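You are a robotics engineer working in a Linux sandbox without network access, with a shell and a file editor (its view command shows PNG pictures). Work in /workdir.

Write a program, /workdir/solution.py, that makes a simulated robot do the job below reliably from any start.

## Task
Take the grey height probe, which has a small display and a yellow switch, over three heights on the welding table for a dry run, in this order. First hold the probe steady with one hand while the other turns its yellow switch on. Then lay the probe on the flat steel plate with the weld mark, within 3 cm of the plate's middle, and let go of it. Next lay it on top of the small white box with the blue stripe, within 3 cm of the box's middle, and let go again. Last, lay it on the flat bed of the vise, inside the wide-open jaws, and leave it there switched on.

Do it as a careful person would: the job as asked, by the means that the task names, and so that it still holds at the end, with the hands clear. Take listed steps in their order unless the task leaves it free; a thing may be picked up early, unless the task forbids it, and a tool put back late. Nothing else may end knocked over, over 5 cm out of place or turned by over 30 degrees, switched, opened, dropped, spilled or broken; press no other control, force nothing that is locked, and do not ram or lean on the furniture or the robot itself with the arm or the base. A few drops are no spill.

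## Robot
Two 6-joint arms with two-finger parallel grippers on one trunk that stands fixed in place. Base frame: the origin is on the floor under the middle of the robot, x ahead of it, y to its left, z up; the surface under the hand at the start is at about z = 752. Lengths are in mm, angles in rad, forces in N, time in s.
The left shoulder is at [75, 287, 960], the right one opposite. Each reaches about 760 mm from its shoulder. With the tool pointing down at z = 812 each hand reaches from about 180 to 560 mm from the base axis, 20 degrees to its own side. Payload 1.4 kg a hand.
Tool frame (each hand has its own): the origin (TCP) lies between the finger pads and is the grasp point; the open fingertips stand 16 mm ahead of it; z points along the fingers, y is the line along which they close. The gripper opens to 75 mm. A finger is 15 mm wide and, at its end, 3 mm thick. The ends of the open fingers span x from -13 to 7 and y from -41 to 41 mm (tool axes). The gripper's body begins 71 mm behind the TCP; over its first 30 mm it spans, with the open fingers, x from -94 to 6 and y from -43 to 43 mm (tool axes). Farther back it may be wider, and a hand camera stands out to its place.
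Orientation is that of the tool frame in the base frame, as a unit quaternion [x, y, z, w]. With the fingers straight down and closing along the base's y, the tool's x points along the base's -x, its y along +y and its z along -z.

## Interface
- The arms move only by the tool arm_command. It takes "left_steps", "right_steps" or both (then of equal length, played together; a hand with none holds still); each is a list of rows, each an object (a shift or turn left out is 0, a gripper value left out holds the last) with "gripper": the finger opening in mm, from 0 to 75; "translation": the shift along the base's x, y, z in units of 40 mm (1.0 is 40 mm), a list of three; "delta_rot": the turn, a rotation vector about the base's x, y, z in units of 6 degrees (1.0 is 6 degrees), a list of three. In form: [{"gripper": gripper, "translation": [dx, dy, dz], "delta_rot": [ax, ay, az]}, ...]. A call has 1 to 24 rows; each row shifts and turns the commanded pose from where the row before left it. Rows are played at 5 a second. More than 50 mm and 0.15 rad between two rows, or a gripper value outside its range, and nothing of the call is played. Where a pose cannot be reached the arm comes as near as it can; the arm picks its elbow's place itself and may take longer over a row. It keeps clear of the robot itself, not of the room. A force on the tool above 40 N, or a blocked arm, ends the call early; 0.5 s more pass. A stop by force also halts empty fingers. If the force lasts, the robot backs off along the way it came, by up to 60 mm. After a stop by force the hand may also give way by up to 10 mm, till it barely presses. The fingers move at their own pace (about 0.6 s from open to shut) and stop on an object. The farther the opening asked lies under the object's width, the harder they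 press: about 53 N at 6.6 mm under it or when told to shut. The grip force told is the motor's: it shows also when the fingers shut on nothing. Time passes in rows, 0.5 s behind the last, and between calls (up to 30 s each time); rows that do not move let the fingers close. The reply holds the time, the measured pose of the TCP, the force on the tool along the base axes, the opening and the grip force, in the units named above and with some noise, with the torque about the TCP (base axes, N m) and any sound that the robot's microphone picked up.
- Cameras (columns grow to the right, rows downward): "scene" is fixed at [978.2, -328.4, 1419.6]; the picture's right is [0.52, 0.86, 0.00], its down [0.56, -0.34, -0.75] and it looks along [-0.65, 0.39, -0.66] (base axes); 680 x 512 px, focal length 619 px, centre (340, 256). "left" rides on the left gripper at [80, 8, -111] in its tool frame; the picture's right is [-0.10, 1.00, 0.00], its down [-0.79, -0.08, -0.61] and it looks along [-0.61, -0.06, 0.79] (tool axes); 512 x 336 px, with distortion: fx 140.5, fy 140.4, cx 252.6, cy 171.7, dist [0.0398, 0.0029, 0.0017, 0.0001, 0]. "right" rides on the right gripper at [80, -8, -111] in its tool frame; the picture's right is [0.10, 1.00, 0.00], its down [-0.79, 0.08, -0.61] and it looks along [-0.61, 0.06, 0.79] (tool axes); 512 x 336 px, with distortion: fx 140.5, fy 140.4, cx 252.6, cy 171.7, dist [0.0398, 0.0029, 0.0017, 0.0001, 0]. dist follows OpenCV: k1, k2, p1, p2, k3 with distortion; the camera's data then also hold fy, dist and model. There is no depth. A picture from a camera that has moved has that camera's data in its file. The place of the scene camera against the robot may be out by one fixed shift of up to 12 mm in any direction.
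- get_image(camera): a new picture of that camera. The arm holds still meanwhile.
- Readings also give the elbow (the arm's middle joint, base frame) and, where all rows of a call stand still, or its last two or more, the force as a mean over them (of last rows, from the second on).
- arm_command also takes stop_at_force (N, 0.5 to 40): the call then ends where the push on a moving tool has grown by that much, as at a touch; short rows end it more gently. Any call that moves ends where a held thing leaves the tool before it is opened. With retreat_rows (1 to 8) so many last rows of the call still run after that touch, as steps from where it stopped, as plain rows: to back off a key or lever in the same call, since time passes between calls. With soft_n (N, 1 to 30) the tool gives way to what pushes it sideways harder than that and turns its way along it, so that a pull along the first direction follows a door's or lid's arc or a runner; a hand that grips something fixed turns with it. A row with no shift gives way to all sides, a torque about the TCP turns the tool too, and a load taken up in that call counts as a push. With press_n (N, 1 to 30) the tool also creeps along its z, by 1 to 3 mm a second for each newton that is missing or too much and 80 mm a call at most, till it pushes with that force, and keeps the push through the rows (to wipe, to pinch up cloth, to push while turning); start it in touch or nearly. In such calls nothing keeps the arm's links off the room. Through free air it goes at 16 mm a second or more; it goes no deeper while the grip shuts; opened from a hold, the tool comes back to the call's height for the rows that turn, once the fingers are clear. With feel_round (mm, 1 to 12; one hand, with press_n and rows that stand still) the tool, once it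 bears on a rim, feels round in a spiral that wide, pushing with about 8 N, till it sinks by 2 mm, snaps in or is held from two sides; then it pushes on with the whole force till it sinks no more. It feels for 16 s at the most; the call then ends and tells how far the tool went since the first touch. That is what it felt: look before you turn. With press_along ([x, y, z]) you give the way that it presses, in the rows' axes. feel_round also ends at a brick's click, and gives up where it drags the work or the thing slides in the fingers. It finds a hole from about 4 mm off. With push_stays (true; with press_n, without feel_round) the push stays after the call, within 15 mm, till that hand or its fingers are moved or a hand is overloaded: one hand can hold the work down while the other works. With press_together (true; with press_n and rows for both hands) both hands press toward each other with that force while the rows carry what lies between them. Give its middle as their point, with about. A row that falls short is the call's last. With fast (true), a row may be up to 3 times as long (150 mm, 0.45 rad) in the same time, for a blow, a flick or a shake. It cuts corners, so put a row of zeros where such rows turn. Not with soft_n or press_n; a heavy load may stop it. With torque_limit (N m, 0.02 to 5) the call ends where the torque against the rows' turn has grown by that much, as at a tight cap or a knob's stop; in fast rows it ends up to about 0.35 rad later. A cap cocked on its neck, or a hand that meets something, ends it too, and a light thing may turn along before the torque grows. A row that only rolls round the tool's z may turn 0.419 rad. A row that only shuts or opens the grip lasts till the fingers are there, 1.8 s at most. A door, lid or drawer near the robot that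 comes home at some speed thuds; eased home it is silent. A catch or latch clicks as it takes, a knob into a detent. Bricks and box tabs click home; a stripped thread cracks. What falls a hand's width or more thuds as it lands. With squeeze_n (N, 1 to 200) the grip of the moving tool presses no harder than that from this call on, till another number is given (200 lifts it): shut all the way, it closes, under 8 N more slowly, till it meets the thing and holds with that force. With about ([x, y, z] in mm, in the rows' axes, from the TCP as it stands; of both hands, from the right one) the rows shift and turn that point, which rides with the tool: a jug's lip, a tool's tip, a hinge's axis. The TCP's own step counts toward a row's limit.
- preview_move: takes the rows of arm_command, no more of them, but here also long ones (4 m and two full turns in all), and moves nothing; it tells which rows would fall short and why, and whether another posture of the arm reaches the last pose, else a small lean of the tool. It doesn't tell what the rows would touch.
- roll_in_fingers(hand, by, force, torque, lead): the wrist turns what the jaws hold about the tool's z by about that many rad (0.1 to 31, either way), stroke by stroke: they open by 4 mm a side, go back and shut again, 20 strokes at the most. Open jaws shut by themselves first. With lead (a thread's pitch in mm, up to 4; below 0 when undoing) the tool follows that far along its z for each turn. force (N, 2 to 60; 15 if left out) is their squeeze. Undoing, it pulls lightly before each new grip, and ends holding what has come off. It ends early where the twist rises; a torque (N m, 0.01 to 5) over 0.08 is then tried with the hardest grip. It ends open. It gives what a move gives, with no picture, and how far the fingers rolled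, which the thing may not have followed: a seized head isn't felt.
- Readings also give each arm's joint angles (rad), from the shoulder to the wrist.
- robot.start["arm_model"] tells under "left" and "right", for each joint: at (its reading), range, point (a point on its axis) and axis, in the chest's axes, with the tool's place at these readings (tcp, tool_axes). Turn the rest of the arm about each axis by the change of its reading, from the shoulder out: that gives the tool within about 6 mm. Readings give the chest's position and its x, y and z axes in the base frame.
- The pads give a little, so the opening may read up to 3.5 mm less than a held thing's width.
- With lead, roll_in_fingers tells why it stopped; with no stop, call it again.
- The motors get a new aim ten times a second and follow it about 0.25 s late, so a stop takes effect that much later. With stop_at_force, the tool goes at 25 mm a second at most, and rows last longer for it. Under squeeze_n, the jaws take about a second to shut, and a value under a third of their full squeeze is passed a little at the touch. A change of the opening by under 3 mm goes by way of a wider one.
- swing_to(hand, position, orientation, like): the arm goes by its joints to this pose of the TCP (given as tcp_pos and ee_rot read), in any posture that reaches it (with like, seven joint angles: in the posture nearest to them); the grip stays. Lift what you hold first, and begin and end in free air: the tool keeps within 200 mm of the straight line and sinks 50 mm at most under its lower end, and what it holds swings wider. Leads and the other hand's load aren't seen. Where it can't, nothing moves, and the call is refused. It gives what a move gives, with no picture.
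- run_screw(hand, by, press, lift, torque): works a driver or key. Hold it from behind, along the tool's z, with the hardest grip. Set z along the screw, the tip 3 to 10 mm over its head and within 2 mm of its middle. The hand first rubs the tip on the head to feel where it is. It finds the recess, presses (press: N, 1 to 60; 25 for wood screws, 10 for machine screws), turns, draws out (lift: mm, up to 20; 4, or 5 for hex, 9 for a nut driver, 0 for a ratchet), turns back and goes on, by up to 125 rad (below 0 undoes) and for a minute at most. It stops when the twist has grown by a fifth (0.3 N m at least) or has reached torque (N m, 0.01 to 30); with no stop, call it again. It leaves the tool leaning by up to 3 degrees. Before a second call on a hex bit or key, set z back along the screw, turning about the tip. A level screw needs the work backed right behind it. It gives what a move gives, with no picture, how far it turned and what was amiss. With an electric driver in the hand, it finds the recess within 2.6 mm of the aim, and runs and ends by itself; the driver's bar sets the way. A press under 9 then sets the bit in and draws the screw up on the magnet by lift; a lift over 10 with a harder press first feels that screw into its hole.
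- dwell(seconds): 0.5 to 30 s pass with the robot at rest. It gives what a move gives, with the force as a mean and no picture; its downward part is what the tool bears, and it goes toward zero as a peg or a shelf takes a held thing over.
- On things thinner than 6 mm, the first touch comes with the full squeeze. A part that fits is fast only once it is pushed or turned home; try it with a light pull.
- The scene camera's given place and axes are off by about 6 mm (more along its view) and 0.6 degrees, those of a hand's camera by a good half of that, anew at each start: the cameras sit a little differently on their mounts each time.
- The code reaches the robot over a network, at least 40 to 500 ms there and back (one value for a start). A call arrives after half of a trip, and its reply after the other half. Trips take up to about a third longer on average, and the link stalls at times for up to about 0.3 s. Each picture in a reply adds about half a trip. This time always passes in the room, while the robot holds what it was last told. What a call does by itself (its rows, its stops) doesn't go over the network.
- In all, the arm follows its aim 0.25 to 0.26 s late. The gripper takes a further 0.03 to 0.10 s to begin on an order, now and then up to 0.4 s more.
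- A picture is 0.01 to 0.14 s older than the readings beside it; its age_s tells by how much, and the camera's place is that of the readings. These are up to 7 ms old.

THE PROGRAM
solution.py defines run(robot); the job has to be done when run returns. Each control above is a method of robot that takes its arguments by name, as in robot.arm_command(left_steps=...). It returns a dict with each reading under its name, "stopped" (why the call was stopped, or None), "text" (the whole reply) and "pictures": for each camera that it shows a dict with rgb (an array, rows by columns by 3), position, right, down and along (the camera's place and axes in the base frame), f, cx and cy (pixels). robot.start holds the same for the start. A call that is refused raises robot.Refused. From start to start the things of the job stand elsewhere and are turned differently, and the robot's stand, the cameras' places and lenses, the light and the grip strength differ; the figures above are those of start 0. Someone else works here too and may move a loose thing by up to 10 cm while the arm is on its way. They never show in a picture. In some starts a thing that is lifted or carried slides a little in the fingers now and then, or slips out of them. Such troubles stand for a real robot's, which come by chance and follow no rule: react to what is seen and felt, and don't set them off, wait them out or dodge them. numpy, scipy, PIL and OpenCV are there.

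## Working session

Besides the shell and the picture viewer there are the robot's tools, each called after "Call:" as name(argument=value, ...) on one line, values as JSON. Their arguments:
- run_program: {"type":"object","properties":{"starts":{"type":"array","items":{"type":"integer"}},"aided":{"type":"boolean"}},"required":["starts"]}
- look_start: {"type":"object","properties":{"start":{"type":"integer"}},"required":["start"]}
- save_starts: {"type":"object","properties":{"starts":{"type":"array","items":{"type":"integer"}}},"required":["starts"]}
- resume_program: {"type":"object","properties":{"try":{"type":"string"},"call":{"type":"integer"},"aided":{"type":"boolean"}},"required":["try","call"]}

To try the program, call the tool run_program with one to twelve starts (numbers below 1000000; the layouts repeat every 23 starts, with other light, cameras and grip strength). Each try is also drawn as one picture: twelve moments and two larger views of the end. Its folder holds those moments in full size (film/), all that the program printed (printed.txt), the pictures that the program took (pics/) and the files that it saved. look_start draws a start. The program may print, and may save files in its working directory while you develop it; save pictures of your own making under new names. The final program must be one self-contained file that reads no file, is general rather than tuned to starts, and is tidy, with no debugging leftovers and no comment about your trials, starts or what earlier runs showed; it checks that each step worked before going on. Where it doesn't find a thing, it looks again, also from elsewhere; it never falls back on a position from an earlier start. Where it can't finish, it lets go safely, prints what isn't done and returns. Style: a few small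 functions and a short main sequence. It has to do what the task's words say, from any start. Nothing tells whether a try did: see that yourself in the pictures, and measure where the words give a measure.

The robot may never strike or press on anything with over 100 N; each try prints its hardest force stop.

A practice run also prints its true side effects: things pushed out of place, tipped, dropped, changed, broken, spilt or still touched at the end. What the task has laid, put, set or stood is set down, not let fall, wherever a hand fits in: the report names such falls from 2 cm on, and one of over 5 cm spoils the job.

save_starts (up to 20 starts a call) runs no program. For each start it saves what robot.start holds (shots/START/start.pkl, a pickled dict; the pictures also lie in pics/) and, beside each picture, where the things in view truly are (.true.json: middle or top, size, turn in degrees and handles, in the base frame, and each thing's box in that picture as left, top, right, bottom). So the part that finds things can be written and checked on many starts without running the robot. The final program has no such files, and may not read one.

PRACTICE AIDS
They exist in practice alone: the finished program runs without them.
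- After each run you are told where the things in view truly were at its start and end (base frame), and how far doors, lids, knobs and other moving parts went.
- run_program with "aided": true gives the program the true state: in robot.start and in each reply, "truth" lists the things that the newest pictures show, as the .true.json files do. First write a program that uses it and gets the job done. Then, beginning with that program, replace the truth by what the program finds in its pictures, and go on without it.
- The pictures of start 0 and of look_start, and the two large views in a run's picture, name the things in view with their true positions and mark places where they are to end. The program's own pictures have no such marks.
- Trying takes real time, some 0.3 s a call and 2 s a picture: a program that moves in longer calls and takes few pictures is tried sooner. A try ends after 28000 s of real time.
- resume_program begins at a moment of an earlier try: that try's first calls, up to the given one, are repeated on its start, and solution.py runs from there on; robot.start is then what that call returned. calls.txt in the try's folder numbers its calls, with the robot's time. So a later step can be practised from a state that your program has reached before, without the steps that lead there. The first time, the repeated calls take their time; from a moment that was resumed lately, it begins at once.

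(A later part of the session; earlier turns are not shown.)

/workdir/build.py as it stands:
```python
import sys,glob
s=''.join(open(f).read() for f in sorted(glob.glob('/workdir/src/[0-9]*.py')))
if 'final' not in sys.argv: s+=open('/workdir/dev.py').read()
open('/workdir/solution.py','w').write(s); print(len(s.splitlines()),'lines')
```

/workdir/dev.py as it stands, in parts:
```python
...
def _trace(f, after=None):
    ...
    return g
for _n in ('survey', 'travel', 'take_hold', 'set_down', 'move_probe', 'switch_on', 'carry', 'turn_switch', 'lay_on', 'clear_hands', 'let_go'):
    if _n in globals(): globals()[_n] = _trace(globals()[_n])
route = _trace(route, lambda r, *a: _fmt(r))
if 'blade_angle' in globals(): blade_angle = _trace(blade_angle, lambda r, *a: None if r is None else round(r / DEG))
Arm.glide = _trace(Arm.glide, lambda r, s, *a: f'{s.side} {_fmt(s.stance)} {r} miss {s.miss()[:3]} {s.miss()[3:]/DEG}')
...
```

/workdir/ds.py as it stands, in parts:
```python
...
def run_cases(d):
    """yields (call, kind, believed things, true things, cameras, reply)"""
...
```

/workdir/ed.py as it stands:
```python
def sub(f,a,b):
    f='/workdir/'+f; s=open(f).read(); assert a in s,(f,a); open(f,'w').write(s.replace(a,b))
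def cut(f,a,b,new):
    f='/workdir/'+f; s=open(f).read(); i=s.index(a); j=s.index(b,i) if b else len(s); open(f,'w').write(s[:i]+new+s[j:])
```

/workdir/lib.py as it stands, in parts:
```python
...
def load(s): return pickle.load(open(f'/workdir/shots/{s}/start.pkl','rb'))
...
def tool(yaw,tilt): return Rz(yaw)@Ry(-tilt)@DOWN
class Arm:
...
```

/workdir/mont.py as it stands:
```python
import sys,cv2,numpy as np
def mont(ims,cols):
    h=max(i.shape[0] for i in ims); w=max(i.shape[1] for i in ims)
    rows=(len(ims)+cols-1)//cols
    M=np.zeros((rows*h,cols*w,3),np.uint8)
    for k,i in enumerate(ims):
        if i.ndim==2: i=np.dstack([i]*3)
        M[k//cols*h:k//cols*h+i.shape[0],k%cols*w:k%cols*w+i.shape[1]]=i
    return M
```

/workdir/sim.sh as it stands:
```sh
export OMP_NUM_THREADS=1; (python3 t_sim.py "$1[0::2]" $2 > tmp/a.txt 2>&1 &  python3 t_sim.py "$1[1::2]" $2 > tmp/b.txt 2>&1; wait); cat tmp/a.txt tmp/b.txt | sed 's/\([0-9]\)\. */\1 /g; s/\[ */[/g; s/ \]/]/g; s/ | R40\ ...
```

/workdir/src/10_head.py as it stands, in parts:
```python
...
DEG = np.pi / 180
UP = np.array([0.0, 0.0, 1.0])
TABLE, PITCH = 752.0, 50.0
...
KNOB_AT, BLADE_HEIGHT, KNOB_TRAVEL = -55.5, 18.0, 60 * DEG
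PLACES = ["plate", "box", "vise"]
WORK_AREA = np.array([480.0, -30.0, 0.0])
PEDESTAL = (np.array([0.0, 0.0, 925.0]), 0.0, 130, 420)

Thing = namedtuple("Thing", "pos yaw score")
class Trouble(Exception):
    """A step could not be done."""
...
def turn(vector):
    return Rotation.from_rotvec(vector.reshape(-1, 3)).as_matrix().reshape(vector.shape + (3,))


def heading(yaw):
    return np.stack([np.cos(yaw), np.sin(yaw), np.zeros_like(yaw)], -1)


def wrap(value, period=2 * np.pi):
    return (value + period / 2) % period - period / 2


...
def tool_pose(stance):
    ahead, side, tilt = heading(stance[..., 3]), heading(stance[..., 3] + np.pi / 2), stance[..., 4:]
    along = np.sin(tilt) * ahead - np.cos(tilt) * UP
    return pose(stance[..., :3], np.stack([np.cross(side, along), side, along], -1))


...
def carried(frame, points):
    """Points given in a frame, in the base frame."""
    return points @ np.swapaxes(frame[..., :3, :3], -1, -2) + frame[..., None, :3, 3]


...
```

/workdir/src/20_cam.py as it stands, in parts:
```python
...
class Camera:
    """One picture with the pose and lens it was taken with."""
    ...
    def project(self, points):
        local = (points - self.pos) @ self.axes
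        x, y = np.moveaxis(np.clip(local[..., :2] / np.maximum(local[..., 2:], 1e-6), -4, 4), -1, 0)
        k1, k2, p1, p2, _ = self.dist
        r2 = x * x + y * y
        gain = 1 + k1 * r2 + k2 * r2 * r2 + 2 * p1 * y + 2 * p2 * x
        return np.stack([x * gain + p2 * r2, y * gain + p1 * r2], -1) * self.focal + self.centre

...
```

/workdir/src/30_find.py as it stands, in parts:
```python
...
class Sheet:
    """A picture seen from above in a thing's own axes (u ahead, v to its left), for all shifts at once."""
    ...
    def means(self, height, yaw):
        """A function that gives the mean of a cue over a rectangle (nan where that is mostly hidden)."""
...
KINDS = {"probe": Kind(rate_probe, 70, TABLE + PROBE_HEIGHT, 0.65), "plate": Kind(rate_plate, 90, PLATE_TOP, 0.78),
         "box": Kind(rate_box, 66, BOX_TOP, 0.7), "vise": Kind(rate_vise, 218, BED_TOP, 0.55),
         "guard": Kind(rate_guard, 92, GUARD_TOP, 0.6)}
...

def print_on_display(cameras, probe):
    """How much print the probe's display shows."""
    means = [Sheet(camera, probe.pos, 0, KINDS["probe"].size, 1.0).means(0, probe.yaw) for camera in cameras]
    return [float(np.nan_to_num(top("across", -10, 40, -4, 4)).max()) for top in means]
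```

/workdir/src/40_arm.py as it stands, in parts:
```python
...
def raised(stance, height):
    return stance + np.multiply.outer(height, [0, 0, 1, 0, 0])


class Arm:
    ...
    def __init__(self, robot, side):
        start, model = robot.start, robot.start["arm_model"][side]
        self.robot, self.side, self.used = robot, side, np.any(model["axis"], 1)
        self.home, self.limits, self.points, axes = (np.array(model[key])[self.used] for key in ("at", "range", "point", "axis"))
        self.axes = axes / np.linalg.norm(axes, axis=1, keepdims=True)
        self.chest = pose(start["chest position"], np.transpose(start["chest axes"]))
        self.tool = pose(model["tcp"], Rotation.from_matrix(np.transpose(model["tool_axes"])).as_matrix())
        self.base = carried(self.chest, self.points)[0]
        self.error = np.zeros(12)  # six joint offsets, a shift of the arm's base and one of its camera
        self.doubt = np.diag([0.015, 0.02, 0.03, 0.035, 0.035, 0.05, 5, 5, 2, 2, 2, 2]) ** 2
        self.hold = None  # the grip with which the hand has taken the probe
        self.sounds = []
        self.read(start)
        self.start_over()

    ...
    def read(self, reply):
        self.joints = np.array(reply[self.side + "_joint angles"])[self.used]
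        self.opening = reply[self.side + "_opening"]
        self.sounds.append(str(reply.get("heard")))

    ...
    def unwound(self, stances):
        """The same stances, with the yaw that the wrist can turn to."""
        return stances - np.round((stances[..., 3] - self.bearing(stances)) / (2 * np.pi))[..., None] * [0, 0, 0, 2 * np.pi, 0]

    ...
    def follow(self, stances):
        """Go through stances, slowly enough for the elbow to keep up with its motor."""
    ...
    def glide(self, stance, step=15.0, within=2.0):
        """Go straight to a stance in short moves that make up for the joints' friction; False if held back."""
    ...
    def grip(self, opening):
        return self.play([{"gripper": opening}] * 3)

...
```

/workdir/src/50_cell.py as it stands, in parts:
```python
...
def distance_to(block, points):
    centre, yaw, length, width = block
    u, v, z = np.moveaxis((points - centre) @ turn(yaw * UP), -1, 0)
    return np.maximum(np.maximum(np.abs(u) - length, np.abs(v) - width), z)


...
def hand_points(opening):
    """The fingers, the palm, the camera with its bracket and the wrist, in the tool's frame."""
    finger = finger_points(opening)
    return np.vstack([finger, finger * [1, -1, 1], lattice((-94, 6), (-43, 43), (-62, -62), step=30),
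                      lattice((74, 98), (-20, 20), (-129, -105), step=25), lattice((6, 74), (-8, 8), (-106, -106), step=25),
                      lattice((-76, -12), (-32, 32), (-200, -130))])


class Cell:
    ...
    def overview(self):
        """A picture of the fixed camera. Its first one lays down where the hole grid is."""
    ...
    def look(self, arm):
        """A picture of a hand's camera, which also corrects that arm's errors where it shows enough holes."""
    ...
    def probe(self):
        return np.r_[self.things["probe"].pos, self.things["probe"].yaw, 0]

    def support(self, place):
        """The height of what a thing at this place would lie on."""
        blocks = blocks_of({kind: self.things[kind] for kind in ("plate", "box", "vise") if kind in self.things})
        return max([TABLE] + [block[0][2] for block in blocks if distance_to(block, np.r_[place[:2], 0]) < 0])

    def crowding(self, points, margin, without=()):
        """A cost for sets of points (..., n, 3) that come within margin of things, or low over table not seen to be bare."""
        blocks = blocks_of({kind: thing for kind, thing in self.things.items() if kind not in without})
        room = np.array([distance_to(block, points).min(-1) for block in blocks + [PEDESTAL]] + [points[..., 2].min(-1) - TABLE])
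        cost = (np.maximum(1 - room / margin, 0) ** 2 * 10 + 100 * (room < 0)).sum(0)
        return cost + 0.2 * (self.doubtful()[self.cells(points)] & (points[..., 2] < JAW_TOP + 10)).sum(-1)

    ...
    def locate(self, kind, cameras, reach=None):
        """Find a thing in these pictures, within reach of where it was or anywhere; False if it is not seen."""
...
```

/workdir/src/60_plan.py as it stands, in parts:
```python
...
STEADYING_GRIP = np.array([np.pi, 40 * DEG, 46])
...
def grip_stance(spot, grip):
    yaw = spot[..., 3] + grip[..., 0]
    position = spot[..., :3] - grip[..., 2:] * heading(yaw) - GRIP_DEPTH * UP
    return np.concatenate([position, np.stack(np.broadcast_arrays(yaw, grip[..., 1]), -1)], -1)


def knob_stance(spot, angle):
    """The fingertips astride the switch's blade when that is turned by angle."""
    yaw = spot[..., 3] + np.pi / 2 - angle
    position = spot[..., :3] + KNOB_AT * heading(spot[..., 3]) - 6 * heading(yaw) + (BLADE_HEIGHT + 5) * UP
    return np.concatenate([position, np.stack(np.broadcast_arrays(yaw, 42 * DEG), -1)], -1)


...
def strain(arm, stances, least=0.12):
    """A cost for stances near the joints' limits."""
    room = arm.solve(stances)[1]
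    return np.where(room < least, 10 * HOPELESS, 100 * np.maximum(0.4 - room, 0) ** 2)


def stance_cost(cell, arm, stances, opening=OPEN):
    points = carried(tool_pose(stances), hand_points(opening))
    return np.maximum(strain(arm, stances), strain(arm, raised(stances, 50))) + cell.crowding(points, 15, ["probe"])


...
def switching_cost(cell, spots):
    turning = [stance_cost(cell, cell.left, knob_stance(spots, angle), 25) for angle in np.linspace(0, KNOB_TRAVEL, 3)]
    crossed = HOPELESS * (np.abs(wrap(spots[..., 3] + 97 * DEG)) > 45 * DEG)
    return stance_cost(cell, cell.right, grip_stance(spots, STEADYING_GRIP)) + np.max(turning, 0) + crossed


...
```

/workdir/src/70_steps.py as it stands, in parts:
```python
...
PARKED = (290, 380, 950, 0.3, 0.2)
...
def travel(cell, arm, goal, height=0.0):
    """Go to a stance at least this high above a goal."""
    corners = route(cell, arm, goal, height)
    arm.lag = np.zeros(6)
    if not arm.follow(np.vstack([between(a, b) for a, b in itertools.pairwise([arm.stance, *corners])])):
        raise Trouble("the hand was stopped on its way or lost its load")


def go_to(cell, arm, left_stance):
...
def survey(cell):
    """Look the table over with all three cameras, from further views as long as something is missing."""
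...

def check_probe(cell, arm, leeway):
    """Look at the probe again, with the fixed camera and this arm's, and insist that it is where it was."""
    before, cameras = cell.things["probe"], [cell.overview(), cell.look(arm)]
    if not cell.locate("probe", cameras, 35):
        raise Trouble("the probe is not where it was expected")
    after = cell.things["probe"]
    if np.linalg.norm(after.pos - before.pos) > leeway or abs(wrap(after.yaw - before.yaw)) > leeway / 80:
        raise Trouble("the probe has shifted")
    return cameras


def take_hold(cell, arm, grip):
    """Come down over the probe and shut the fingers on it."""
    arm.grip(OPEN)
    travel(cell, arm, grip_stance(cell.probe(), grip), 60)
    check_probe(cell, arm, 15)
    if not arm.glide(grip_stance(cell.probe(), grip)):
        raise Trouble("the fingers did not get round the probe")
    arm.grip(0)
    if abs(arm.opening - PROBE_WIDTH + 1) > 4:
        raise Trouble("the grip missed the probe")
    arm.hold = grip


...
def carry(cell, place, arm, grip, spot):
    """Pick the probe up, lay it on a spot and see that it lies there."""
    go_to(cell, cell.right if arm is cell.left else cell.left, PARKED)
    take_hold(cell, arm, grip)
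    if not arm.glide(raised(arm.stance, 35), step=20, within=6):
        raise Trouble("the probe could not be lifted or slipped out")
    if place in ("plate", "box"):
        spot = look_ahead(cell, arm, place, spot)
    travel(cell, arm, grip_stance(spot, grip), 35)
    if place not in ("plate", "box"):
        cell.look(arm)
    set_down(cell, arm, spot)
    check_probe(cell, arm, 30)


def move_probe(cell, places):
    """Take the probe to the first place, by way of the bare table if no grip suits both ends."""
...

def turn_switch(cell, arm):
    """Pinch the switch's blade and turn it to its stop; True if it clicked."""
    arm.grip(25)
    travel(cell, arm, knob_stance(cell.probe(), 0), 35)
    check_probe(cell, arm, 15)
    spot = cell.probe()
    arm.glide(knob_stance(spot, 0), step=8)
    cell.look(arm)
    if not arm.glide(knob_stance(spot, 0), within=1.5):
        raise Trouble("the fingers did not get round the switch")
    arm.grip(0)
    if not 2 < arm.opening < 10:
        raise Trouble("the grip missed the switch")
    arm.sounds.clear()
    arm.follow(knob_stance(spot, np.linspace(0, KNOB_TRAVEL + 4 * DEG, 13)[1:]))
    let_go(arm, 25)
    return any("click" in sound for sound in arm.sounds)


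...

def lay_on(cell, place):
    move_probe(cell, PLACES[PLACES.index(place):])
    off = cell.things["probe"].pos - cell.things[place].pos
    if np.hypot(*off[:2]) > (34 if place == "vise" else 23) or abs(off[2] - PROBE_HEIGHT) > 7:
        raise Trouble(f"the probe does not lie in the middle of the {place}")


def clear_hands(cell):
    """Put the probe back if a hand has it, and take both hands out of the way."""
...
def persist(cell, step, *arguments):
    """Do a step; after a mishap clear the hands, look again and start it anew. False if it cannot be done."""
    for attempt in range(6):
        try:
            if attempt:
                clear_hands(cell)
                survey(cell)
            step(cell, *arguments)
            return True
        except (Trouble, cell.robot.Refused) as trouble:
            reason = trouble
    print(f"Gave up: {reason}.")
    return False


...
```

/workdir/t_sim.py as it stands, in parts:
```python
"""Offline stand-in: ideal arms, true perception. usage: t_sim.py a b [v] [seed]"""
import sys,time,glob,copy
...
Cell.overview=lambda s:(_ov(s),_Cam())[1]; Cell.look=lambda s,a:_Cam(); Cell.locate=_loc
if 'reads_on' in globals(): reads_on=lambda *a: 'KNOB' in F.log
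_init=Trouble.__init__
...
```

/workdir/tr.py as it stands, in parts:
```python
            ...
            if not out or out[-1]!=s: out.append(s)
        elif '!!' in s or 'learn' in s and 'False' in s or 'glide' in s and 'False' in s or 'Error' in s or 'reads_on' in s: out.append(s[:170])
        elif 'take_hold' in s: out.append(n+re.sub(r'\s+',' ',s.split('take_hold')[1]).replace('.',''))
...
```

```bash
cd /workdir; cat > tmp/q.py <<'EOF'
import pickle,re,numpy as np,collections,glob
from lib import load
exec(''.join(open(f).read() for f in sorted(glob.glob('/workdir/src/[0-9]*.py'))))
np.set_printoptions(precision=0,suppress=True,linewidth=200)
P=pickle.load(open('runs/014_start8/pre.pkl','rb'))
class R: start=load(8)
arm=Arm(R,'left'); tab={}; pts=[]
for S,J,t in P:
    m=re.search(r'short: row (\d+)',t); key=(round(S[0,4]/DEG),S[0,2]); k2=(S[0,1],round(S[0,3]/DEG))
    if not m: v=f'<{S[-1,0]:.0f}'
    else:
        i=int(m.group(1))-1; sb=re.search(r'short by ([\d.]+)',t); why='body' in t
        v=f'{S[i,0]+(float(sb.group(1)) if i else 0):.0f}'+('' if why else '?')+('!' if i==0 else '')
        if why and i: pts.append(S[i]+[min(15,float(sb.group(1))),0,0,0,0])
    tab.setdefault(key,{})[k2]=v
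for key in tab:
    print(key,' | '.join(' '.join(tab[key].get((y,a),'-') for a in(-100,-60,-20,20,60)) for y in(-100,0,100,200,300)))
pickle.dump(np.array(pts),open('tmp/bodypts.pkl','wb'))
print(arm.points, arm.tool[:3,3])
EOF
python3 - < tmp/q.py
```

```text
(0, np.float64(775.0)) 243 222 193 190 <305 | 242 223 193 190 <230 | 243 221 191 190 221 | 243 221 193 192 221 | 243 221 193 199 220
(0, np.float64(870.0)) 207 202 184 185 <305 | 206 203 185 185 <230 | 206 203 184 184 203 | 206 203 185 185 203 | 206 203 201 217 203
(24, np.float64(775.0)) 236 235 299 304 - | 236 237 299 304 <320 | 236 237 299 304 253 | 236 237 298 303 253 | 236 237 299 303 254
(24, np.float64(870.0)) 206 200 179 180 - | 206 200 179 179 <320 | 206 200 179 179 <245 | 206 200 246 180 200 | 206 200 228 261 200
(42, np.float64(775.0)) 227 244 313 319 - | 227 245 314 320 <425 | 227 245 313 318 <335 | 227 <260 313 318 262 | - 244 312 318 262
(42, np.float64(870.0)) 206 199 175 176 - | 206 198 176 176 - | 206 198 174 174 <335 | 206 198 245 176 <245 | - 198 240 252 198
(62, np.float64(775.0)) 223 247 289 293 - | 223 247 288 294 - | 223 <290 290 294 - | - <290 <380 294 <365 | - <245 <350 <350 250
(62, np.float64(870.0)) 207 246 316 320 - | 207 246 316 320 - | 207 <260 315 319 - | - <245 316 319 <365 | - <245 316 319 260
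[[ 60. 300. -41.]
 [ 78. 292.   0.]
 [ 88. 288. 264.]
 [317. 191. 306.]
 [354. 176. 232.]
 [318. 191. 197.]] [274. 190.  66.]
```

```bash
cd /workdir; cat > tmp/q.py <<'EOF'
import pickle,re,numpy as np,collections,glob
exec(''.join(open(f).read() for f in sorted(glob.glob('/workdir/src/[0-9]*.py'))))
np.set_printoptions(precision=0,suppress=True,linewidth=200)
S=pickle.load(open('tmp/bodypts.pkl','rb')); H=carried(tool_pose(S),hand_points(75))
for x0,top in itertools.product((160,170),(850,865,880,895)):
    d=distance_to((np.array([0,0,top*1.]),0.,x0,500),H).min(-1); d2=distance_to(PEDESTAL,H).min(-1)
    print(x0,top,np.percentile(np.minimum(d,d2),[0,10,25,50,75,90,100]))
d=np.minimum(distance_to((np.array([0,0,880.]),0.,170,500),H).min(-1),d2)
print(np.c_[S/[1,1,1,DEG,DEG],d][d>3])
EOF
python3 - < tmp/q.py
```

```text
160 850 [-92. -36. -12.   1.   5.   6.  33.]
160 865 [-92. -36. -12.   1.   3.   5.  31.]
160 880 [-92. -36. -12.  -2.   2.   4.  29.]
160 895 [-92. -36. -13.  -5.   1.   4.  28.]
170 850 [-92. -37. -22.  -3.   1.   4.  23.]
170 865 [-92. -37. -22.  -7.  -5.  -4.  22.]
170 880 [-92. -37. -22. -10.  -7.  -5.  21.]
170 895 [-92. -37. -22. -12.  -8.  -5.  19.]
[[200. 300. 870. -20.   0.   7.]
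 [215. 300. 870.  20.   0.  21.]]
```

```bash
cd /workdir; cat > tmp/q.py <<'EOF'
exec(open('ds.py').read())
from mont import mont
ims=[]
for d,calls in (('013_start1',(47,)),('013_start15',(121,)),('013_start8',(71,))):
  for call,kind,bel,T,cs,r in run_cases(d):
    if call in calls and kind=='probe':
        c=cs[1]; p=T['probe']; k=p.pos+KNOB_AT*heading(p.yaw); uv=c.project(k+9*UP); s=8; h=28
        x0,y0=int(uv[0])-h,int(uv[1])-h
        im=cv2.resize(c.rgb[y0:y0+2*h,x0:x0+2*h,::-1],None,fx=s,fy=s,interpolation=cv2.INTER_CUBIC); im=np.clip(im*1.3,0,255).astype(np.uint8)
        f=lambda P:((c.project(P)-[x0,y0]+.5)*s).astype(np.int32)
        for z,col in((0,(255,0,0)),(8,(0,0,255))):
            for q in f(k+z*UP+11*heading(np.linspace(0,2*np.pi,24))): cv2.circle(im,tuple(map(int,q)),1,col,-1)
        cv2.polylines(im,[f(k+18*UP+np.array([(-11,-3,0),(11,-3,0),(11,3,0),(-11,3,0)])@turn((p.yaw+np.pi/2)*UP).T)],True,(0,255,0),1)
        ims.append(im); print(c.pos-k)
cv2.imwrite('tmp/m.png',mont(ims,3))
EOF
python3 - < tmp/q.py
```

```text
[ 3.46 81.69 43.68]
[-139.92   42.23   84.4 ]
[-118.71   73.09   84.74]
```

View /workdir/tmp/m.png

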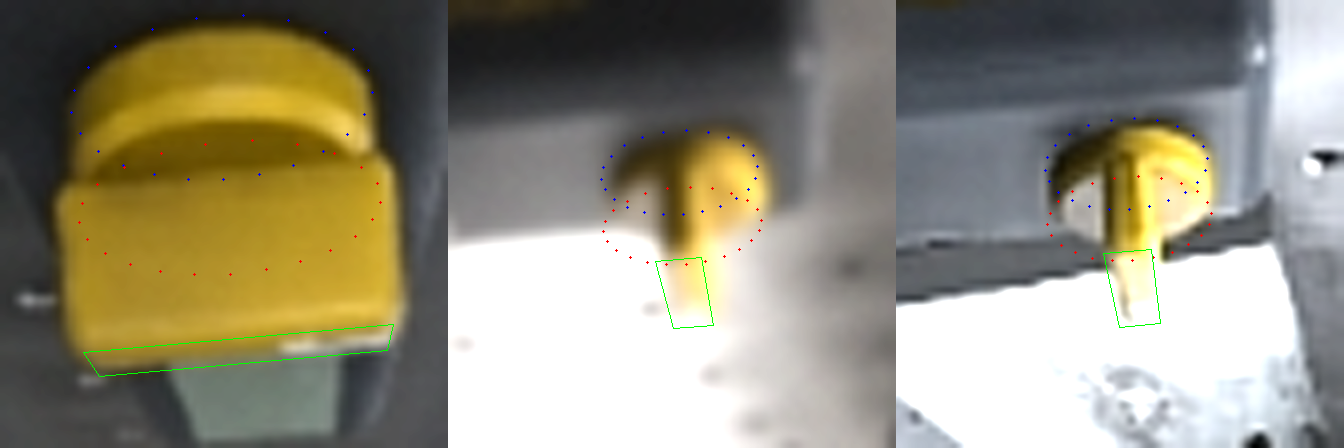

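```bash
cd /workdir; export OMP_NUM_THREADS=1; cat > tmp/q.py <<'EOF'
exec(open('ds.py').read())
from mont import mont
out=[]
for d in sorted(glob.glob('runs/01[23]_start*')):
  d=d[5:]; C,_=pickle.load(open(f'runs/{d}/calls.pkl','rb')); click=min([i for i,c in enumerate(C) if c[2].get('heard')]+[9999])
  for call,kind,bel,T,cs,r in run_cases(d):
    if kind=='probe' and 'probe' in bel and np.linalg.norm(bel['probe'].pos-T['probe'].pos)<6:
        out.append((d,call,call>click,tuple(bel['probe']),[dict(c.__dict__) for c in cs]))
pickle.dump(out,open('tmp/disp.pkl','wb')); print(len(out))
def view(c,p):
    o=Camera.__new__(Camera); o.__dict__.update(c)
    u,v=np.mgrid[-25:55:.5,-16:16:.5]; P=p[0]+u[...,None]*heading(p[1])+v[...,None]*heading(p[1]+np.pi/2)
    return cv2.remap(o.rgb,o.project(P).astype(np.float32),None,cv2.INTER_CUBIC)[...,::-1]
on=[o for o in out if o[2]][::2][:40]; off=[o for o in out if not o[2]][::4][:20]
rows=[np.hstack([view(o[4][k],o[3]) for o in grp]) for grp in(off,on[:20]) for k in(0,1)]
w=min(r.shape[1] for r in rows); cv2.imwrite('tmp/m.png',np.vstack([r[:,:w] for r in rows]))
EOF
python3 - < tmp/q.py
```

```text
167
```

View /workdir/tmp/m.png

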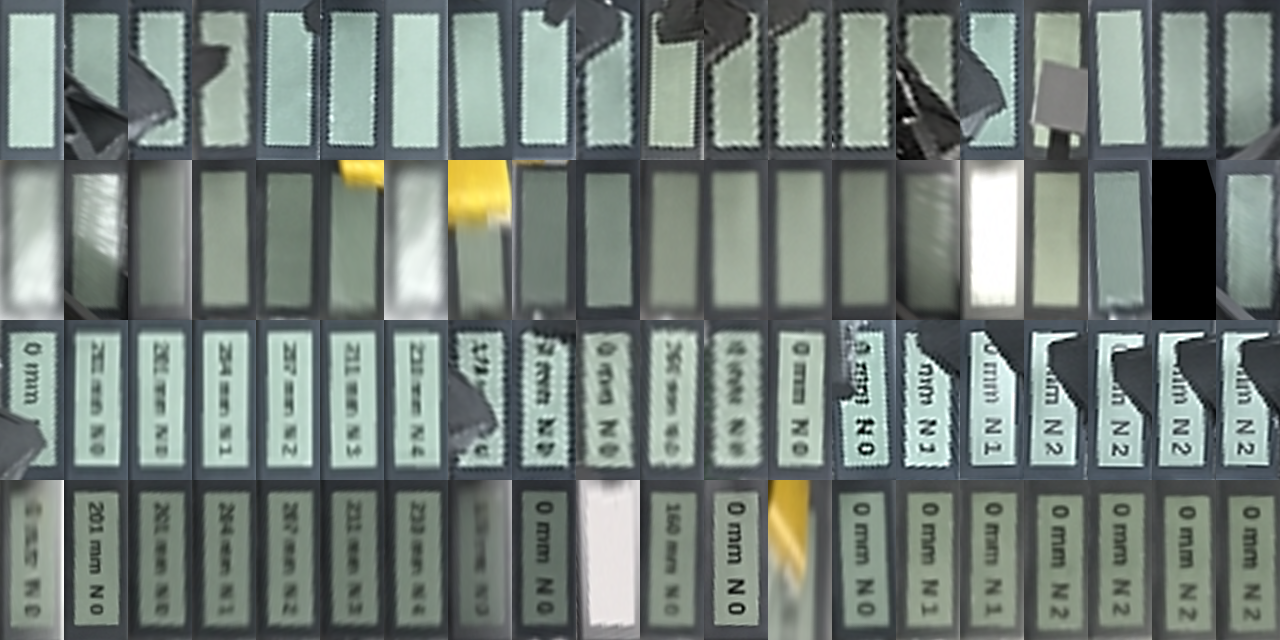

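```bash
cd /workdir; export OMP_NUM_THREADS=1; cat > tmp/e1.py <<'EOF'
from ed import *
cut('src/30_find.py','def print_on_display(',None,'''def shows_reading(camera, probe):
    """Whether a dark line of print runs down the middle of the probe's display."""
    top = Sheet(camera, probe.pos, 0, KINDS["probe"].size, 0.5).means(0, probe.yaw)
    ink = [np.minimum(top("light", *half, 5, 8), top("light", *half, -8, -5)) - top("light", *half, -3, 3) for half in ((-8, 14), (14, 36))]
    return np.min(ink) > 0.05


''')
sub('src/10_head.py','''PEDESTAL = (np.array([0.0, 0.0, 925.0]), 0.0, 130, 420)''','''ROBOT_BODY = [(925 * UP, 0.0, 130, 420), (870 * UP, 0.0, 175, 420)]  # blocks: middle of the top, yaw, half length and width''')
sub('src/50_cell.py','blocks + [PEDESTAL]','blocks + ROBOT_BODY')
sub('src/40_arm.py','''        self.sounds = []
''','''        self.sounds = []
        self.mishaps = np.zeros((0, 5))  # the stances in which something went wrong
''')
sub('src/60_plan.py','''    return np.maximum(strain(arm, stances), strain(arm, raised(stances, 50))) + cell.crowding(points, 15, ["probe"])
''','''    apart = wrap(stances[..., None, :] - arm.mishaps, [1e4, 1e4, 1e4, 2 * np.pi, 1e4]) / [40, 40, 150, 0.3, 0.2]
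    shunned = 6 * np.exp(-np.sum(apart ** 2, -1)).sum(-1)
    return np.maximum(strain(arm, stances), strain(arm, raised(stances, 50))) + cell.crowding(points, 15, ["probe"]) + shunned
''')
sub('src/60_plan.py','''    apart = wrap(stances[..., None, :] - arm.mishaps, [1e4, 1e4, 1e4, 2 * np.pi, 1e4]) / [40, 40, 150, 0.3, 0.2]
''','''    apart = (arm.unwound(stances)[..., None, :] - arm.mishaps) / [40, 40, 150, 0.3, 0.2]
''')
sub('src/60_plan.py','(BLADE_HEIGHT + 5) * UP','(BLADE_HEIGHT + 8) * UP')
sub('src/70_steps.py','''            reason = trouble
''','''            reason = trouble
            for arm in cell.arms:
                arm.mishaps = np.vstack([arm.mishaps, arm.stance])
''')
sub('src/70_steps.py','''        raise Trouble("the probe has shifted")
    return cameras
''','''        raise Trouble("the probe has shifted")
''')
cut('src/70_steps.py','def check_probe(','def take_hold(','''def check_probe(cell, arm):
    """Look at the probe again, with the fixed camera and this arm's, and insist that it is where it was."""
    before = cell.things["probe"]
    if not cell.locate("probe", [cell.overview(), cell.look(arm)], 35):
        raise Trouble("the probe is not where it was expected")
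    after = cell.things["probe"]
    if np.linalg.norm(after.pos - before.pos) > 15 or abs(wrap(after.yaw - before.yaw)) > 11 * DEG:
        raise Trouble("the probe has shifted")


''')
sub('src/70_steps.py','check_probe(cell, arm, 15)','check_probe(cell, arm)')
sub('src/70_steps.py','''    check_probe(cell, arm, 30)
''','''    if not cell.locate("probe", [cell.overview(), cell.look(arm)], 35):
        clear_hands(cell)
        survey(cell)
''')
cut('src/70_steps.py','def turn_switch(','def lay_on(','''def pinch_switch(cell, arm):
    """Shut the fingertips on the switch's blade; gives the probe's spot, at the height that the hand found to fit."""
    arm.grip(25)
    travel(cell, arm, knob_stance(cell.probe(), 0), 35)
    check_probe(cell, arm)
    spot = cell.probe()
    arm.glide(knob_stance(spot, 0), step=8)
    cell.look(arm)
    for _ in range(3):
        if not arm.glide(knob_stance(spot, 0), within=1.5):
            break
        arm.grip(0)
        if 2 < arm.opening < 10:
            return spot
        spot[2] += 4 if arm.opening > 2 else -4  # caught on the round foot, or shut above the blade
        arm.grip(25)
    raise Trouble("the fingers did not get hold of the switch")


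def switch_on(cell):
    """Lay the probe where both hands reach it; the right one holds it while the left turns the switch."""
    if cell.support(cell.probe()) > TABLE or switching_cost(cell, cell.probe()) > 4:
        move_probe(cell, ["switch", *PLACES])
    go_to(cell, cell.left, PARKED)
    take_hold(cell, cell.right, STEADYING_GRIP)
    spot = pinch_switch(cell, cell.left)
    cell.left.sounds.clear()
    cell.left.follow(knob_stance(spot, np.linspace(0, KNOB_TRAVEL + 4 * DEG, 13)[1:]))
    clear_hands(cell)
    camera = cell.overview()
    lit = cell.locate("probe", [camera], 35) and shows_reading(camera, cell.things["probe"])
    if not lit and not any("click" in sound for sound in cell.left.sounds):
        raise Trouble("the switch did not take")


''')
sub('dev.py',"'turn_switch'","'pinch_switch'")
sub('dev.py',"if 'blade_angle' in globals(): blade_angle = _trace(blade_angle, lambda r, *a: None if r is None else round(r / DEG))","shows_reading = _trace(shows_reading, lambda r, *a: r)")
sub('tr.py',"'reads_on' in s","'shows_reading False' in s")
sub('t_sim.py',"if 'reads_on' in globals(): reads_on=","shows_reading=")
EOF
python3 - < tmp/e1.py; cat > tmp/q.py <<'EOF'
exec(open('ds.py').read().replace("exec(''.join(","exec((lambda s:s.replace('return np.min(ink) > 0.05','return np.min(ink)'))(''.join(").replace("*.py'))))","*.py')))))"))
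out=pickle.load(open('tmp/disp.pkl','rb')); R={}
for d,call,on,p,cs in out:
    for k,c in enumerate(cs):
        o=Camera.__new__(Camera); o.__dict__.update(c); R.setdefault((on,min(k,1),len(cs)>2),[]).append(shows_reading(o,Thing(*p)))
for k in sorted(R): print(k,len(R[k]),np.nanpercentile(R[k],[0,10,25,50,75,90,100]))
EOF
python3 - < tmp/q.py; grep -n "def clear_hands" -A12 src/70_steps.py
```

```text
(False, 0, False) 76 [-0.6  -0.35 -0.18 -0.02 -0.01 -0.    0.01]
(False, 0, True) 22 [-0.01 -0.01 -0.01 -0.01 -0.    0.01  0.01]
(False, 1, False) 76 [-0.21 -0.08 -0.03 -0.02 -0.01 -0.    0.  ]
(False, 1, True) 44 [-0.14 -0.09 -0.07 -0.03 -0.02 -0.   -0.  ]
(True, 0, False) 59 [-0.57 -0.2   0.06  0.21  0.24  0.26  0.3 ]
(True, 0, True) 10 [0.1  0.11 0.12 0.17 0.22 0.23 0.25]
(True, 1, False) 59 [-0.27  0.11  0.16  0.2   0.24  0.25  0.81]
(True, 1, True) 20 [0.08 0.1  0.14 0.2  0.22 0.22 0.24]
173:def clear_hands(cell):
174-    """Put the probe back if a hand has it, and take both hands out of the way."""
175-    for arm in cell.arms:
176-        if arm.holds() and np.linalg.norm((arm.stance - grip_stance(cell.probe(), arm.hold))[:3]) > 10:
177-            travel(cell, arm, grip_stance(cell.probe(), arm.hold), 35)
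178-            set_down(cell, arm, cell.probe(), lowest=-60)
179-        elif arm.stance[2] < JAW_TOP or arm.holds():
180-            let_go(arm, OPEN if arm.opening > 30 else 25)
181-        arm.hold = None
182-        go_to(cell, arm, PARKED)
183-
184-
185-def persist(cell, step, *arguments):
```

```bash
cd /workdir; python3 - <<'EOF'
from ed import *
sub('src/70_steps.py','np.linalg.norm((arm.stance - grip_stance(cell.probe(), arm.hold))[:3]) > 10:','np.linalg.norm((arm.stance - grip_stance(cell.probe(), arm.hold))[:3] / [25, 25, 8]) > 1:')
EOF
bash sim.sh 'range(23)' 0 300 | sed 's/!slip//g; s/\] *-\?[0-9]* |/]/g; s/cpu[0-9]*//' | sort -n
```

```text
0 L50/36 z35>[460 -160]-90 K R0/0 z47>[363 63] R0/0 z85>[341 -147] R50/24 z85>[645 -88] room4 158c 142s 
1 L50/0 z35>[400 180]-90 K L0/0 z47>[287 16] R0/0 z85>[425 -220] R50/24 z85>[649 -55] room4 160c 157s 
2 L12/0 z35>[420 240]-105 K L0/0 z47>[262 10] R0/0 z85>[261 -184] R24/0 z85>[492 -4] room3 163c 162s 
3 L0/0 z35>[420 -40]-135 K L0/0 z47>[380 114] R24/0 z85>[372 -217] L50/24 z85>[603 -4] room3 168c 174s 
4 L50/0 z35>[380 180]-90 K L0/0 z47>[318 0] R1/0 z85>[377 -184] R24/12 z85>[550 -54] room3 158c 144s 
5 L0/0 z35>[400 240]-105 K L0/0 z47>[268 82] R0/0 z85>[242 -193] R24/12 z85>[518 -4] room3 163c 166s 
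6 L12/0 z35>[420 180]-90 K L0/0 z47>[321 14] R0/0 z85>[355 -292] R12/12 z85>[545 -171] room3 157c 147s 
7 L0/0 z35>[440 60]-105 K L0/0 z47>[287 -52] R0/0 z85>[396 -264] R50/24 z85>[595 -44] room4 158c 143s 
8 L44/0 z35>[320 80]-120 K R0/12 z82>[425 -12] R0/0 z85>[347 -157] R50/24 z85>[592 46] room4 162c 145s 
9 L0/12 z35>[380 240]-105 K L0/0 z47>[351 70] R0/0 z85>[406 -104] L50/24 z85>[595 40] room4 164c 159s 
10 L50/0 z35>[320 40]-120 K R0/0 z47>[449 -43] R0/0 z85>[458 -248] R50/24 z100>[650 -4] room4 163c 147s 
11 L50/0 z35>[400 0]-75 K R0/0 z80>[366 -223] R0/0 z85>[517 -226] R50/24 z85>[645 -156] room4 159c 146s 
12 L50/12 z35>[380 180]-90 K L0/0 z47>[336 -18] R0/0 z85>[311 -174] R50/24 z85>[645 -13] room4 159c 157s 
13 L50/0 z35>[500 100]-105 K L0/0 z47>[312 37] R0/0 z85>[397 -179] R50/24 z85>[652 -4] room4 161c 163s 
14 L12/0 z35>[480 60]-120 K L0/0 z47>[330 112] R0/0 z85>[321 -178] L50/24 z85>[595 -16] room4 164c 168s 
15 L24/0 z35>[420 220]-90 K L0/0 z47>[380 40] R12/12 z85>[533 -128] R67/42 z85>[737 -4] room3 161c 163s 
16 L0/0 z35>[460 180]-90 K L0/0 z47>[264 -59] R0/0 z85>[375 -214] R24/12 z100>[556 -55] room2 157c 137s 
17 L50/0 z35>[400 0]-60 K R0/0 z47>[348 -195] R0/0 z85>[436 -416] R50/24 z100>[645 -195] room4 158c 145s 
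18 L24/0 z35>[420 40]-120 K L0/0 z47>[292 186] R24/0 z85>[397 -232] L50/24 z100>[617 45] room3 164c 171s 
19 L44/12 z35>[360 -60]-120 K L0/0 z47>[370 122] R24/0 z85>[369 -248] L50/24 z85>[645 30] room3 165c 167s 
20 L50/0 z35>[440 180]-90 K L0/0 z47>[431 -19] R0/12 z85>[460 -222] R50/24 z100>[645 -53] room4 162c 155s 
21 L24/0 z35>[380 0]-120 K R0/0 z47>[263 -260] R0/0 z85>[421 -354] R24/0 z100>[595 -224] room2 158c 137s 
22 L50/36 z35>[460 120]-90 K L0/0 z47>[356 -83] R1/0 z85>[397 -268] R50/24 z85>[645 -152] room4 159c 151s 
```

```bash
cd /workdir; python3 build.py; cat > rel.py <<'EOF'
"""rel.py run: where the probe truly lay after each release"""
import pickle,numpy as np,sys,glob
for d in sorted(glob.glob(f'runs/{sys.argv[1]}_start*')):
    C,_=pickle.load(open(d+'/calls.pkl','rb')); T={}; out=[]; op={'left':75,'right':75}; fmax=0
    for i,(n,k,r) in enumerate(C):
        before=T.get('laser height probe')
        for t in r.get('truth') or []: T[t['name']]=t
        for h in op:
            fmax=max(fmax,np.linalg.norm(r.get(h+'_force',0)))
            if 36<op[h]<43 and r[h+'_opening']>50 and T:
                p=T['laser height probe']; c=np.array(p['centre']); o='table'
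                for nm,z in(('weld test plate',779),('nozzle box',817),('vise bed',817)):
                    if nm in T:
                        e=c-np.array(T[nm].get('centre',T[nm].get('top')))
                        if np.hypot(*e[:2])<70: o=f'{nm.split()[-1]} {np.hypot(*e[:2]):.0f}' if nm!='vise bed' else f'vise {e[0]:.0f},{e[1]:.0f}'
                out.append(f"{o} fall{before['centre'][2]-c[2]:.0f}"+(f" tilt{before['tilt']}>{p['tilt']}" if p['tilt'] or before['tilt']>2 else ''))
            op[h]=r[h+'_opening']
    print(d[5:],'; '.join(out),f'Fmax {fmax:.0f}')
EOF
python3 rel.py 013
```

```text
996 linesTraceback (most recent call last):
  File "/workdir/rel.py", line 17, in <module>
    op[h]=r[h+'_opening']
          ~^^^^^^^^^^^^^^
KeyError: 'left_opening'
```

Call:
run_program(starts=[26,27,28,29,31,32,33,34,35,36,39,40], aided=true)

```text
start 26: the program ran to its end; ended at 544 s after 305 calls; force stops 0; side effects: none; picture: runs/015_start26/film.png
truly, at the start (base frame, mm): laser height probe middle [485.0, 226.0, 767.0], turned 0.0 degrees; probe switch middle [430.0, 226.0, 789.0], turned to -0.0 degrees (shut 0.0, open 60.0); weld test plate middle [380.0, 114.0, 758.0], turned 163.0 degrees; nozzle box middle [372.0, -217.0, 777.0], turned -35.0 degrees; vise bed top [603.0, 9.0, 802.0], turned -90.0 degrees; clear spatter guard middle [530.0, -219.0, 787.0], turned -96.0 degrees; vise screw middle [603.0, -263.0, 821.0], turned to 2700.0 degrees (shut 0.0, open 360.0); vise jaw middle [603.0, -85.0, 822.0], slid to 30.0 (shut -70.0, open 36.0); machine vise middle [603.0, -49.0, 798.0], turned -90.0 degrees; pendant enabling button middle [655.0, 345.0, 796.0], slid to -0.0 (shut 0.0, open 3.0); RUN key middle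 [638.0, 434.0, 812.0], slid to -0.0 (shut 0.0, open 2.0); CLEAR key middle [586.0, 501.0, 812.0], slid to -0.0 (shut 0.0, open 2.0); pendant stop button middle [710.0, 321.0, 836.0], slid to 0.0 (shut 0.0, open 6.0)
truly, at the end (base frame, mm): laser height probe middle [605.0, 0.0, 817.0], turned 2.0 degrees; probe switch middle [550.0, -2.0, 839.0], turned to 60.0 degrees (shut 0.0, open 60.0); weld test plate middle [380.0, 114.0, 758.0], turned 163.0 degrees; nozzle box middle [372.0, -217.0, 777.0], turned -35.0 degrees; vise bed top [603.0, 9.0, 802.0], turned -90.0 degrees; clear spatter guard middle [530.0, -219.0, 787.0], turned -96.0 degrees; CLEAR key middle [586.0, 501.0, 812.0], slid to -0.0 (shut 0.0, open 2.0); vise screw middle [603.0, -263.0, 821.0], turned to 2700.0 degrees (shut 0.0, open 360.0); GAS key middle [603.0, 479.0, 812.0], slid to -0.0 (shut 0.0, open 2.0); HOLD key middle [621.0, 456.0, 812.0], slid to -0.0 (shut 0.0, open 2.0); HOME key middle [609.0, 519.0, 812.0], slid to -0.0 (shut 0.0, open 2.0); RUN key middle [638.0, 434.0, 812.0], slid to -0.0 (shut 0.0, open 2.0); DEL key middle [626.0, 497.0, 812.0], slid to -0.0 (shut 0.0, open 2.0); REC key middle [644.0, 474.0, 812.0], slid to -0.0 (shut 0.0, open 2.0); pendant enabling button middle [655.0, 345.0, 796.0], slid to -0.0 (shut 0.0, open 3.0); Z plus key middle [631.0, 537.0, 812.0], slid to -0.0 (shut 0.0, open 2.0)
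truly, parts that move: probe switch turns from 0 (shut) to 60 (open) degrees: -0 at the start, -0 to 60 on the way, 60 at the end; vise screw turns from 0 (shut) to 360 (open) degrees: 2700 at the start, 2700 to 2700 on the way, 2700 at the end; vise jaw slides from -70 (shut) to 36 (open) mm: 30 at the start, 30 to 30 on the way, 30 at the end; pendant enabling button slides from 0 (shut) to 3 (open) mm: -0 at the start, -0 to -0 on the way, -0 at the end; RUN key slides from 0 (shut) to 2 (open) mm: -0 at the start, -0 to -0 on the way, -0 at the end; CLEAR key slides from 0 (shut) to 2 (open) mm: -0 at the start, -0 to -0 on the way, -0 at the end; pendant stop button slides from 0 (shut) to 6 (open) mm: 0 at the start, 0 to 0 on the way, 0 at the end; SPEED key slides from 0 (shut) to 2 (open) mm: -0 at the start, -0 to -0 on the way, -0 at the end

start 27: the program ran to its end; ended at 514 s after 278 calls; force stops 0; side effects: none; picture: runs/015_start27/film.png
truly, at the start (base frame, mm): laser height probe middle [616.0, 135.0, 767.0], turned 0.0 degrees; probe switch middle [560.0, 135.0, 789.0], turned to -0.0 degrees (shut 0.0, open 60.0); weld test plate middle [318.0, 0.0, 758.0], turned 87.0 degrees; nozzle box middle [377.0, -184.0, 777.0], turned -153.0 degrees; vise bed top [550.0, -41.0, 802.0], turned -90.0 degrees; clear spatter guard middle [477.0, -269.0, 787.0], turned -96.0 degrees; CLEAR key middle [536.0, 451.0, 812.0], slid to -0.0 (shut 0.0, open 2.0); vise jaw middle [550.0, -135.0, 822.0], slid to 30.0 (shut -70.0, open 36.0); GAS key middle [553.0, 429.0, 812.0], slid to -0.0 (shut 0.0, open 2.0); HOME key middle [559.0, 469.0, 812.0], slid to -0.0 (shut 0.0, open 2.0); machine vise middle [550.0, -99.0, 798.0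], turned -90.0 degrees; DEL key middle [576.0, 447.0, 812.0], slid to -0.0 (shut 0.0, open 2.0); HOLD key middle [571.0, 406.0, 812.0], slid to -0.0 (shut 0.0, open 2.0); Z plus key middle [582.0, 487.0, 812.0], slid to -0.0 (shut 0.0, open 2.0); vise screw middle [550.0, -313.0, 821.0], turned to 2700.0 degrees (shut 0.0, open 360.0); REC key middle [594.0, 424.0, 812.0], slid to -0.0 (shut 0.0, open 2.0)
truly, at the end (base frame, mm): laser height probe middle [552.0, -53.0, 817.0], turned -179.0 degrees; probe switch middle [607.0, -53.0, 839.0], turned to 60.0 degrees (shut 0.0, open 60.0); weld test plate middle [318.0, 0.0, 758.0], turned 87.0 degrees; nozzle box middle [377.0, -184.0, 777.0], turned -153.0 degrees; vise bed top [550.0, -41.0, 802.0], turned -90.0 degrees; clear spatter guard middle [477.0, -269.0, 787.0], turned -96.0 degrees; CLEAR key middle [536.0, 451.0, 812.0], slid to -0.0 (shut 0.0, open 2.0); vise screw middle [550.0, -313.0, 821.0], turned to 2700.0 degrees (shut 0.0, open 360.0); GAS key middle [553.0, 429.0, 812.0], slid to -0.0 (shut 0.0, open 2.0); HOLD key middle [571.0, 406.0, 812.0], slid to -0.0 (shut 0.0, open 2.0); HOME key middle [559.0, 469.0, 812.0], slid to -0.0 (shut 0.0, open 2.0); DEL key middle [576.0, 447.0, 812.0], slid to -0.0 (shut 0.0, open 2.0); RUN key middle [588.0, 384.0, 812.0], slid to -0.0 (shut 0.0, open 2.0); REC key middle [594.0, 424.0, 812.0], slid to -0.0 (shut 0.0, open 2.0); Z plus key middle [582.0, 487.0, 812.0], slid to -0.0 (shut 0.0, open 2.0); Y plus key middle [599.0, 464.0, 812.0], slid to -0.0 (shut 0.0, open 2.0)
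truly, parts that move: probe switch turns from 0 (shut) to 60 (open) degrees: -0 at the start, -0 to 60 on the way, 60 at the end; CLEAR key slides from 0 (shut) to 2 (open) mm: -0 at the start, -0 to -0 on the way, -0 at the end; vise jaw slides from -70 (shut) to 36 (open) mm: 30 at the start, 30 to 30 on the way, 30 at the end; GAS key slides from 0 (shut) to 2 (open) mm: -0 at the start, -0 to -0 on the way, -0 at the end; HOME key slides from 0 (shut) to 2 (open) mm: -0 at the start, -0 to -0 on the way, -0 at the end; DEL key slides from 0 (shut) to 2 (open) mm: -0 at the start, -0 to -0 on the way, -0 at the end; HOLD key slides from 0 (shut) to 2 (open) mm: -0 at the start, -0 to -0 on the way, -0 at the end; Z plus key slides from 0 (shut) to 2 (open) mm: -0 at the start, -0 to -0 on the way, -0 at the end

start 28: the program ran to its end; ended at 390 s after 208 calls; force stops 0; side effects: none; picture: runs/015_start28/film.png
truly, at the start (base frame, mm): laser height probe middle [470.0, 141.0, 767.0], turned 0.0 degrees; probe switch middle [415.0, 141.0, 789.0], turned to -0.0 degrees (shut 0.0, open 60.0); weld test plate middle [268.0, 82.0, 758.0], turned -169.0 degrees; nozzle box middle [242.0, -193.0, 777.0], turned 131.0 degrees; vise bed top [526.0, 9.0, 802.0], turned -90.0 degrees; clear spatter guard middle [453.0, -219.0, 787.0], turned -96.0 degrees; vise screw middle [526.0, -263.0, 821.0], turned to 2700.0 degrees (shut 0.0, open 360.0); vise jaw middle [526.0, -85.0, 822.0], slid to 30.0 (shut -70.0, open 36.0); machine vise middle [526.0, -49.0, 798.0], turned -90.0 degrees; pendant enabling button middle [555.0, 345.0, 796.0], slid to -0.0 (shut 0.0, open 3.0); pendant stop button middle [610.0, 321.0, 836.0], slid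 to 0.0 (shut 0.0, open 6.0); RUN key middle [538.0, 434.0, 812.0], slid to -0.0 (shut 0.0, open 2.0); HOLD key middle [521.0, 456.0, 812.0], slid to -0.0 (shut 0.0, open 2.0); GAS key middle [503.0, 479.0, 812.0], slid to -0.0 (shut 0.0, open 2.0); CLEAR key middle [486.0, 501.0, 812.0], slid to -0.0 (shut 0.0, open 2.0); SPEED key middle [561.0, 452.0, 812.0], slid to -0.0 (shut 0.0, open 2.0)
truly, at the end (base frame, mm): laser height probe middle [530.0, -5.0, 817.0], turned 0.0 degrees; probe switch middle [475.0, -5.0, 839.0], turned to 60.0 degrees (shut 0.0, open 60.0); weld test plate middle [268.0, 82.0, 758.0], turned -169.0 degrees; nozzle box middle [242.0, -193.0, 777.0], turned 131.0 degrees; vise bed top [526.0, 9.0, 802.0], turned -90.0 degrees; CLEAR key middle [486.0, 501.0, 812.0], slid to -0.0 (shut 0.0, open 2.0); GAS key middle [503.0, 479.0, 812.0], slid to -0.0 (shut 0.0, open 2.0); clear spatter guard middle [453.0, -219.0, 787.0], turned -96.0 degrees; HOLD key middle [521.0, 456.0, 812.0], slid to -0.0 (shut 0.0, open 2.0); vise screw middle [526.0, -263.0, 821.0], turned to 2700.0 degrees (shut 0.0, open 360.0); RUN key middle [538.0, 434.0, 812.0], slid to -0.0 (shut 0.0, open 2.0); pendant enabling button middle [555.0, 345.0, 796.0], slid to -0.0 (shut 0.0, open 3.0); SPEED key middle [561.0, 452.0, 812.0], slid to -0.0 (shut 0.0, open 2.0); teach pendant middle [556.0, 489.0, 785.0], turned -142.0 degrees; pendant stop button middle [610.0, 321.0, 836.0], slid to 0.0 (shut 0.0, open 6.0); vise jaw middle [526.0, -85.0, 822.0], slid to 30.0 (shut -70.0, open 36.0)
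truly, parts that move: probe switch turns from 0 (shut) to 60 (open) degrees: -0 at the start, -0 to 60 on the way, 60 at the end; vise screw turns from 0 (shut) to 360 (open) degrees: 2700 at the start, 2700 to 2700 on the way, 2700 at the end; vise jaw slides from -70 (shut) to 36 (open) mm: 30 at the start, 30 to 30 on the way, 30 at the end; pendant enabling button slides from 0 (shut) to 3 (open) mm: -0 at the start, -0 to -0 on the way, -0 at the end; pendant stop button slides from 0 (shut) to 6 (open) mm: 0 at the start, 0 to 0 on the way, 0 at the end; RUN key slides from 0 (shut) to 2 (open) mm: -0 at the start, -0 to -0 on the way, -0 at the end; HOLD key slides from 0 (shut) to 2 (open) mm: -0 at the start, -0 to -0 on the way, -0 at the end; GAS key slides from 0 (shut) to 2 (open) mm: -0 at the start, -0 to -0 on the way, -0 at the end

start 29: the program ran to its end; ended at 551 s after 289 calls; force stops 0; side effects: none; picture: runs/015_start29/film.png
truly, at the start (base frame, mm): laser height probe middle [504.0, 49.0, 767.0], turned 0.0 degrees; probe switch middle [448.0, 49.0, 789.0], turned to -0.0 degrees (shut 0.0, open 60.0); weld test plate middle [321.0, 14.0, 758.0], turned -53.0 degrees; nozzle box middle [355.0, -292.0, 777.0], turned 158.0 degrees; vise bed top [545.0, -158.0, 802.0], turned -90.0 degrees; CLEAR key middle [436.0, 451.0, 812.0], slid to -0.0 (shut 0.0, open 2.0); GAS key middle [453.0, 429.0, 812.0], slid to -0.0 (shut 0.0, open 2.0); HOME key middle [459.0, 469.0, 812.0], slid to -0.0 (shut 0.0, open 2.0); HOLD key middle [471.0, 406.0, 812.0], slid to -0.0 (shut 0.0, open 2.0); DEL key middle [476.0, 447.0, 812.0], slid to -0.0 (shut 0.0, open 2.0); Z plus key middle [482.0, 487.0, 812.0], slid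 to -0.0 (shut 0.0, open 2.0); REC key middle [494.0, 424.0, 812.0], slid to -0.0 (shut 0.0, open 2.0); RUN key middle [488.0, 384.0, 812.0], slid to -0.0 (shut 0.0, open 2.0); Y plus key middle [499.0, 464.0, 812.0], slid to -0.0 (shut 0.0, open 2.0); SPEED key middle [511.0, 402.0, 812.0], slid to -0.0 (shut 0.0, open 2.0); Z minus key middle [504.0, 505.0, 812.0], slid to -0.0 (shut 0.0, open 2.0)
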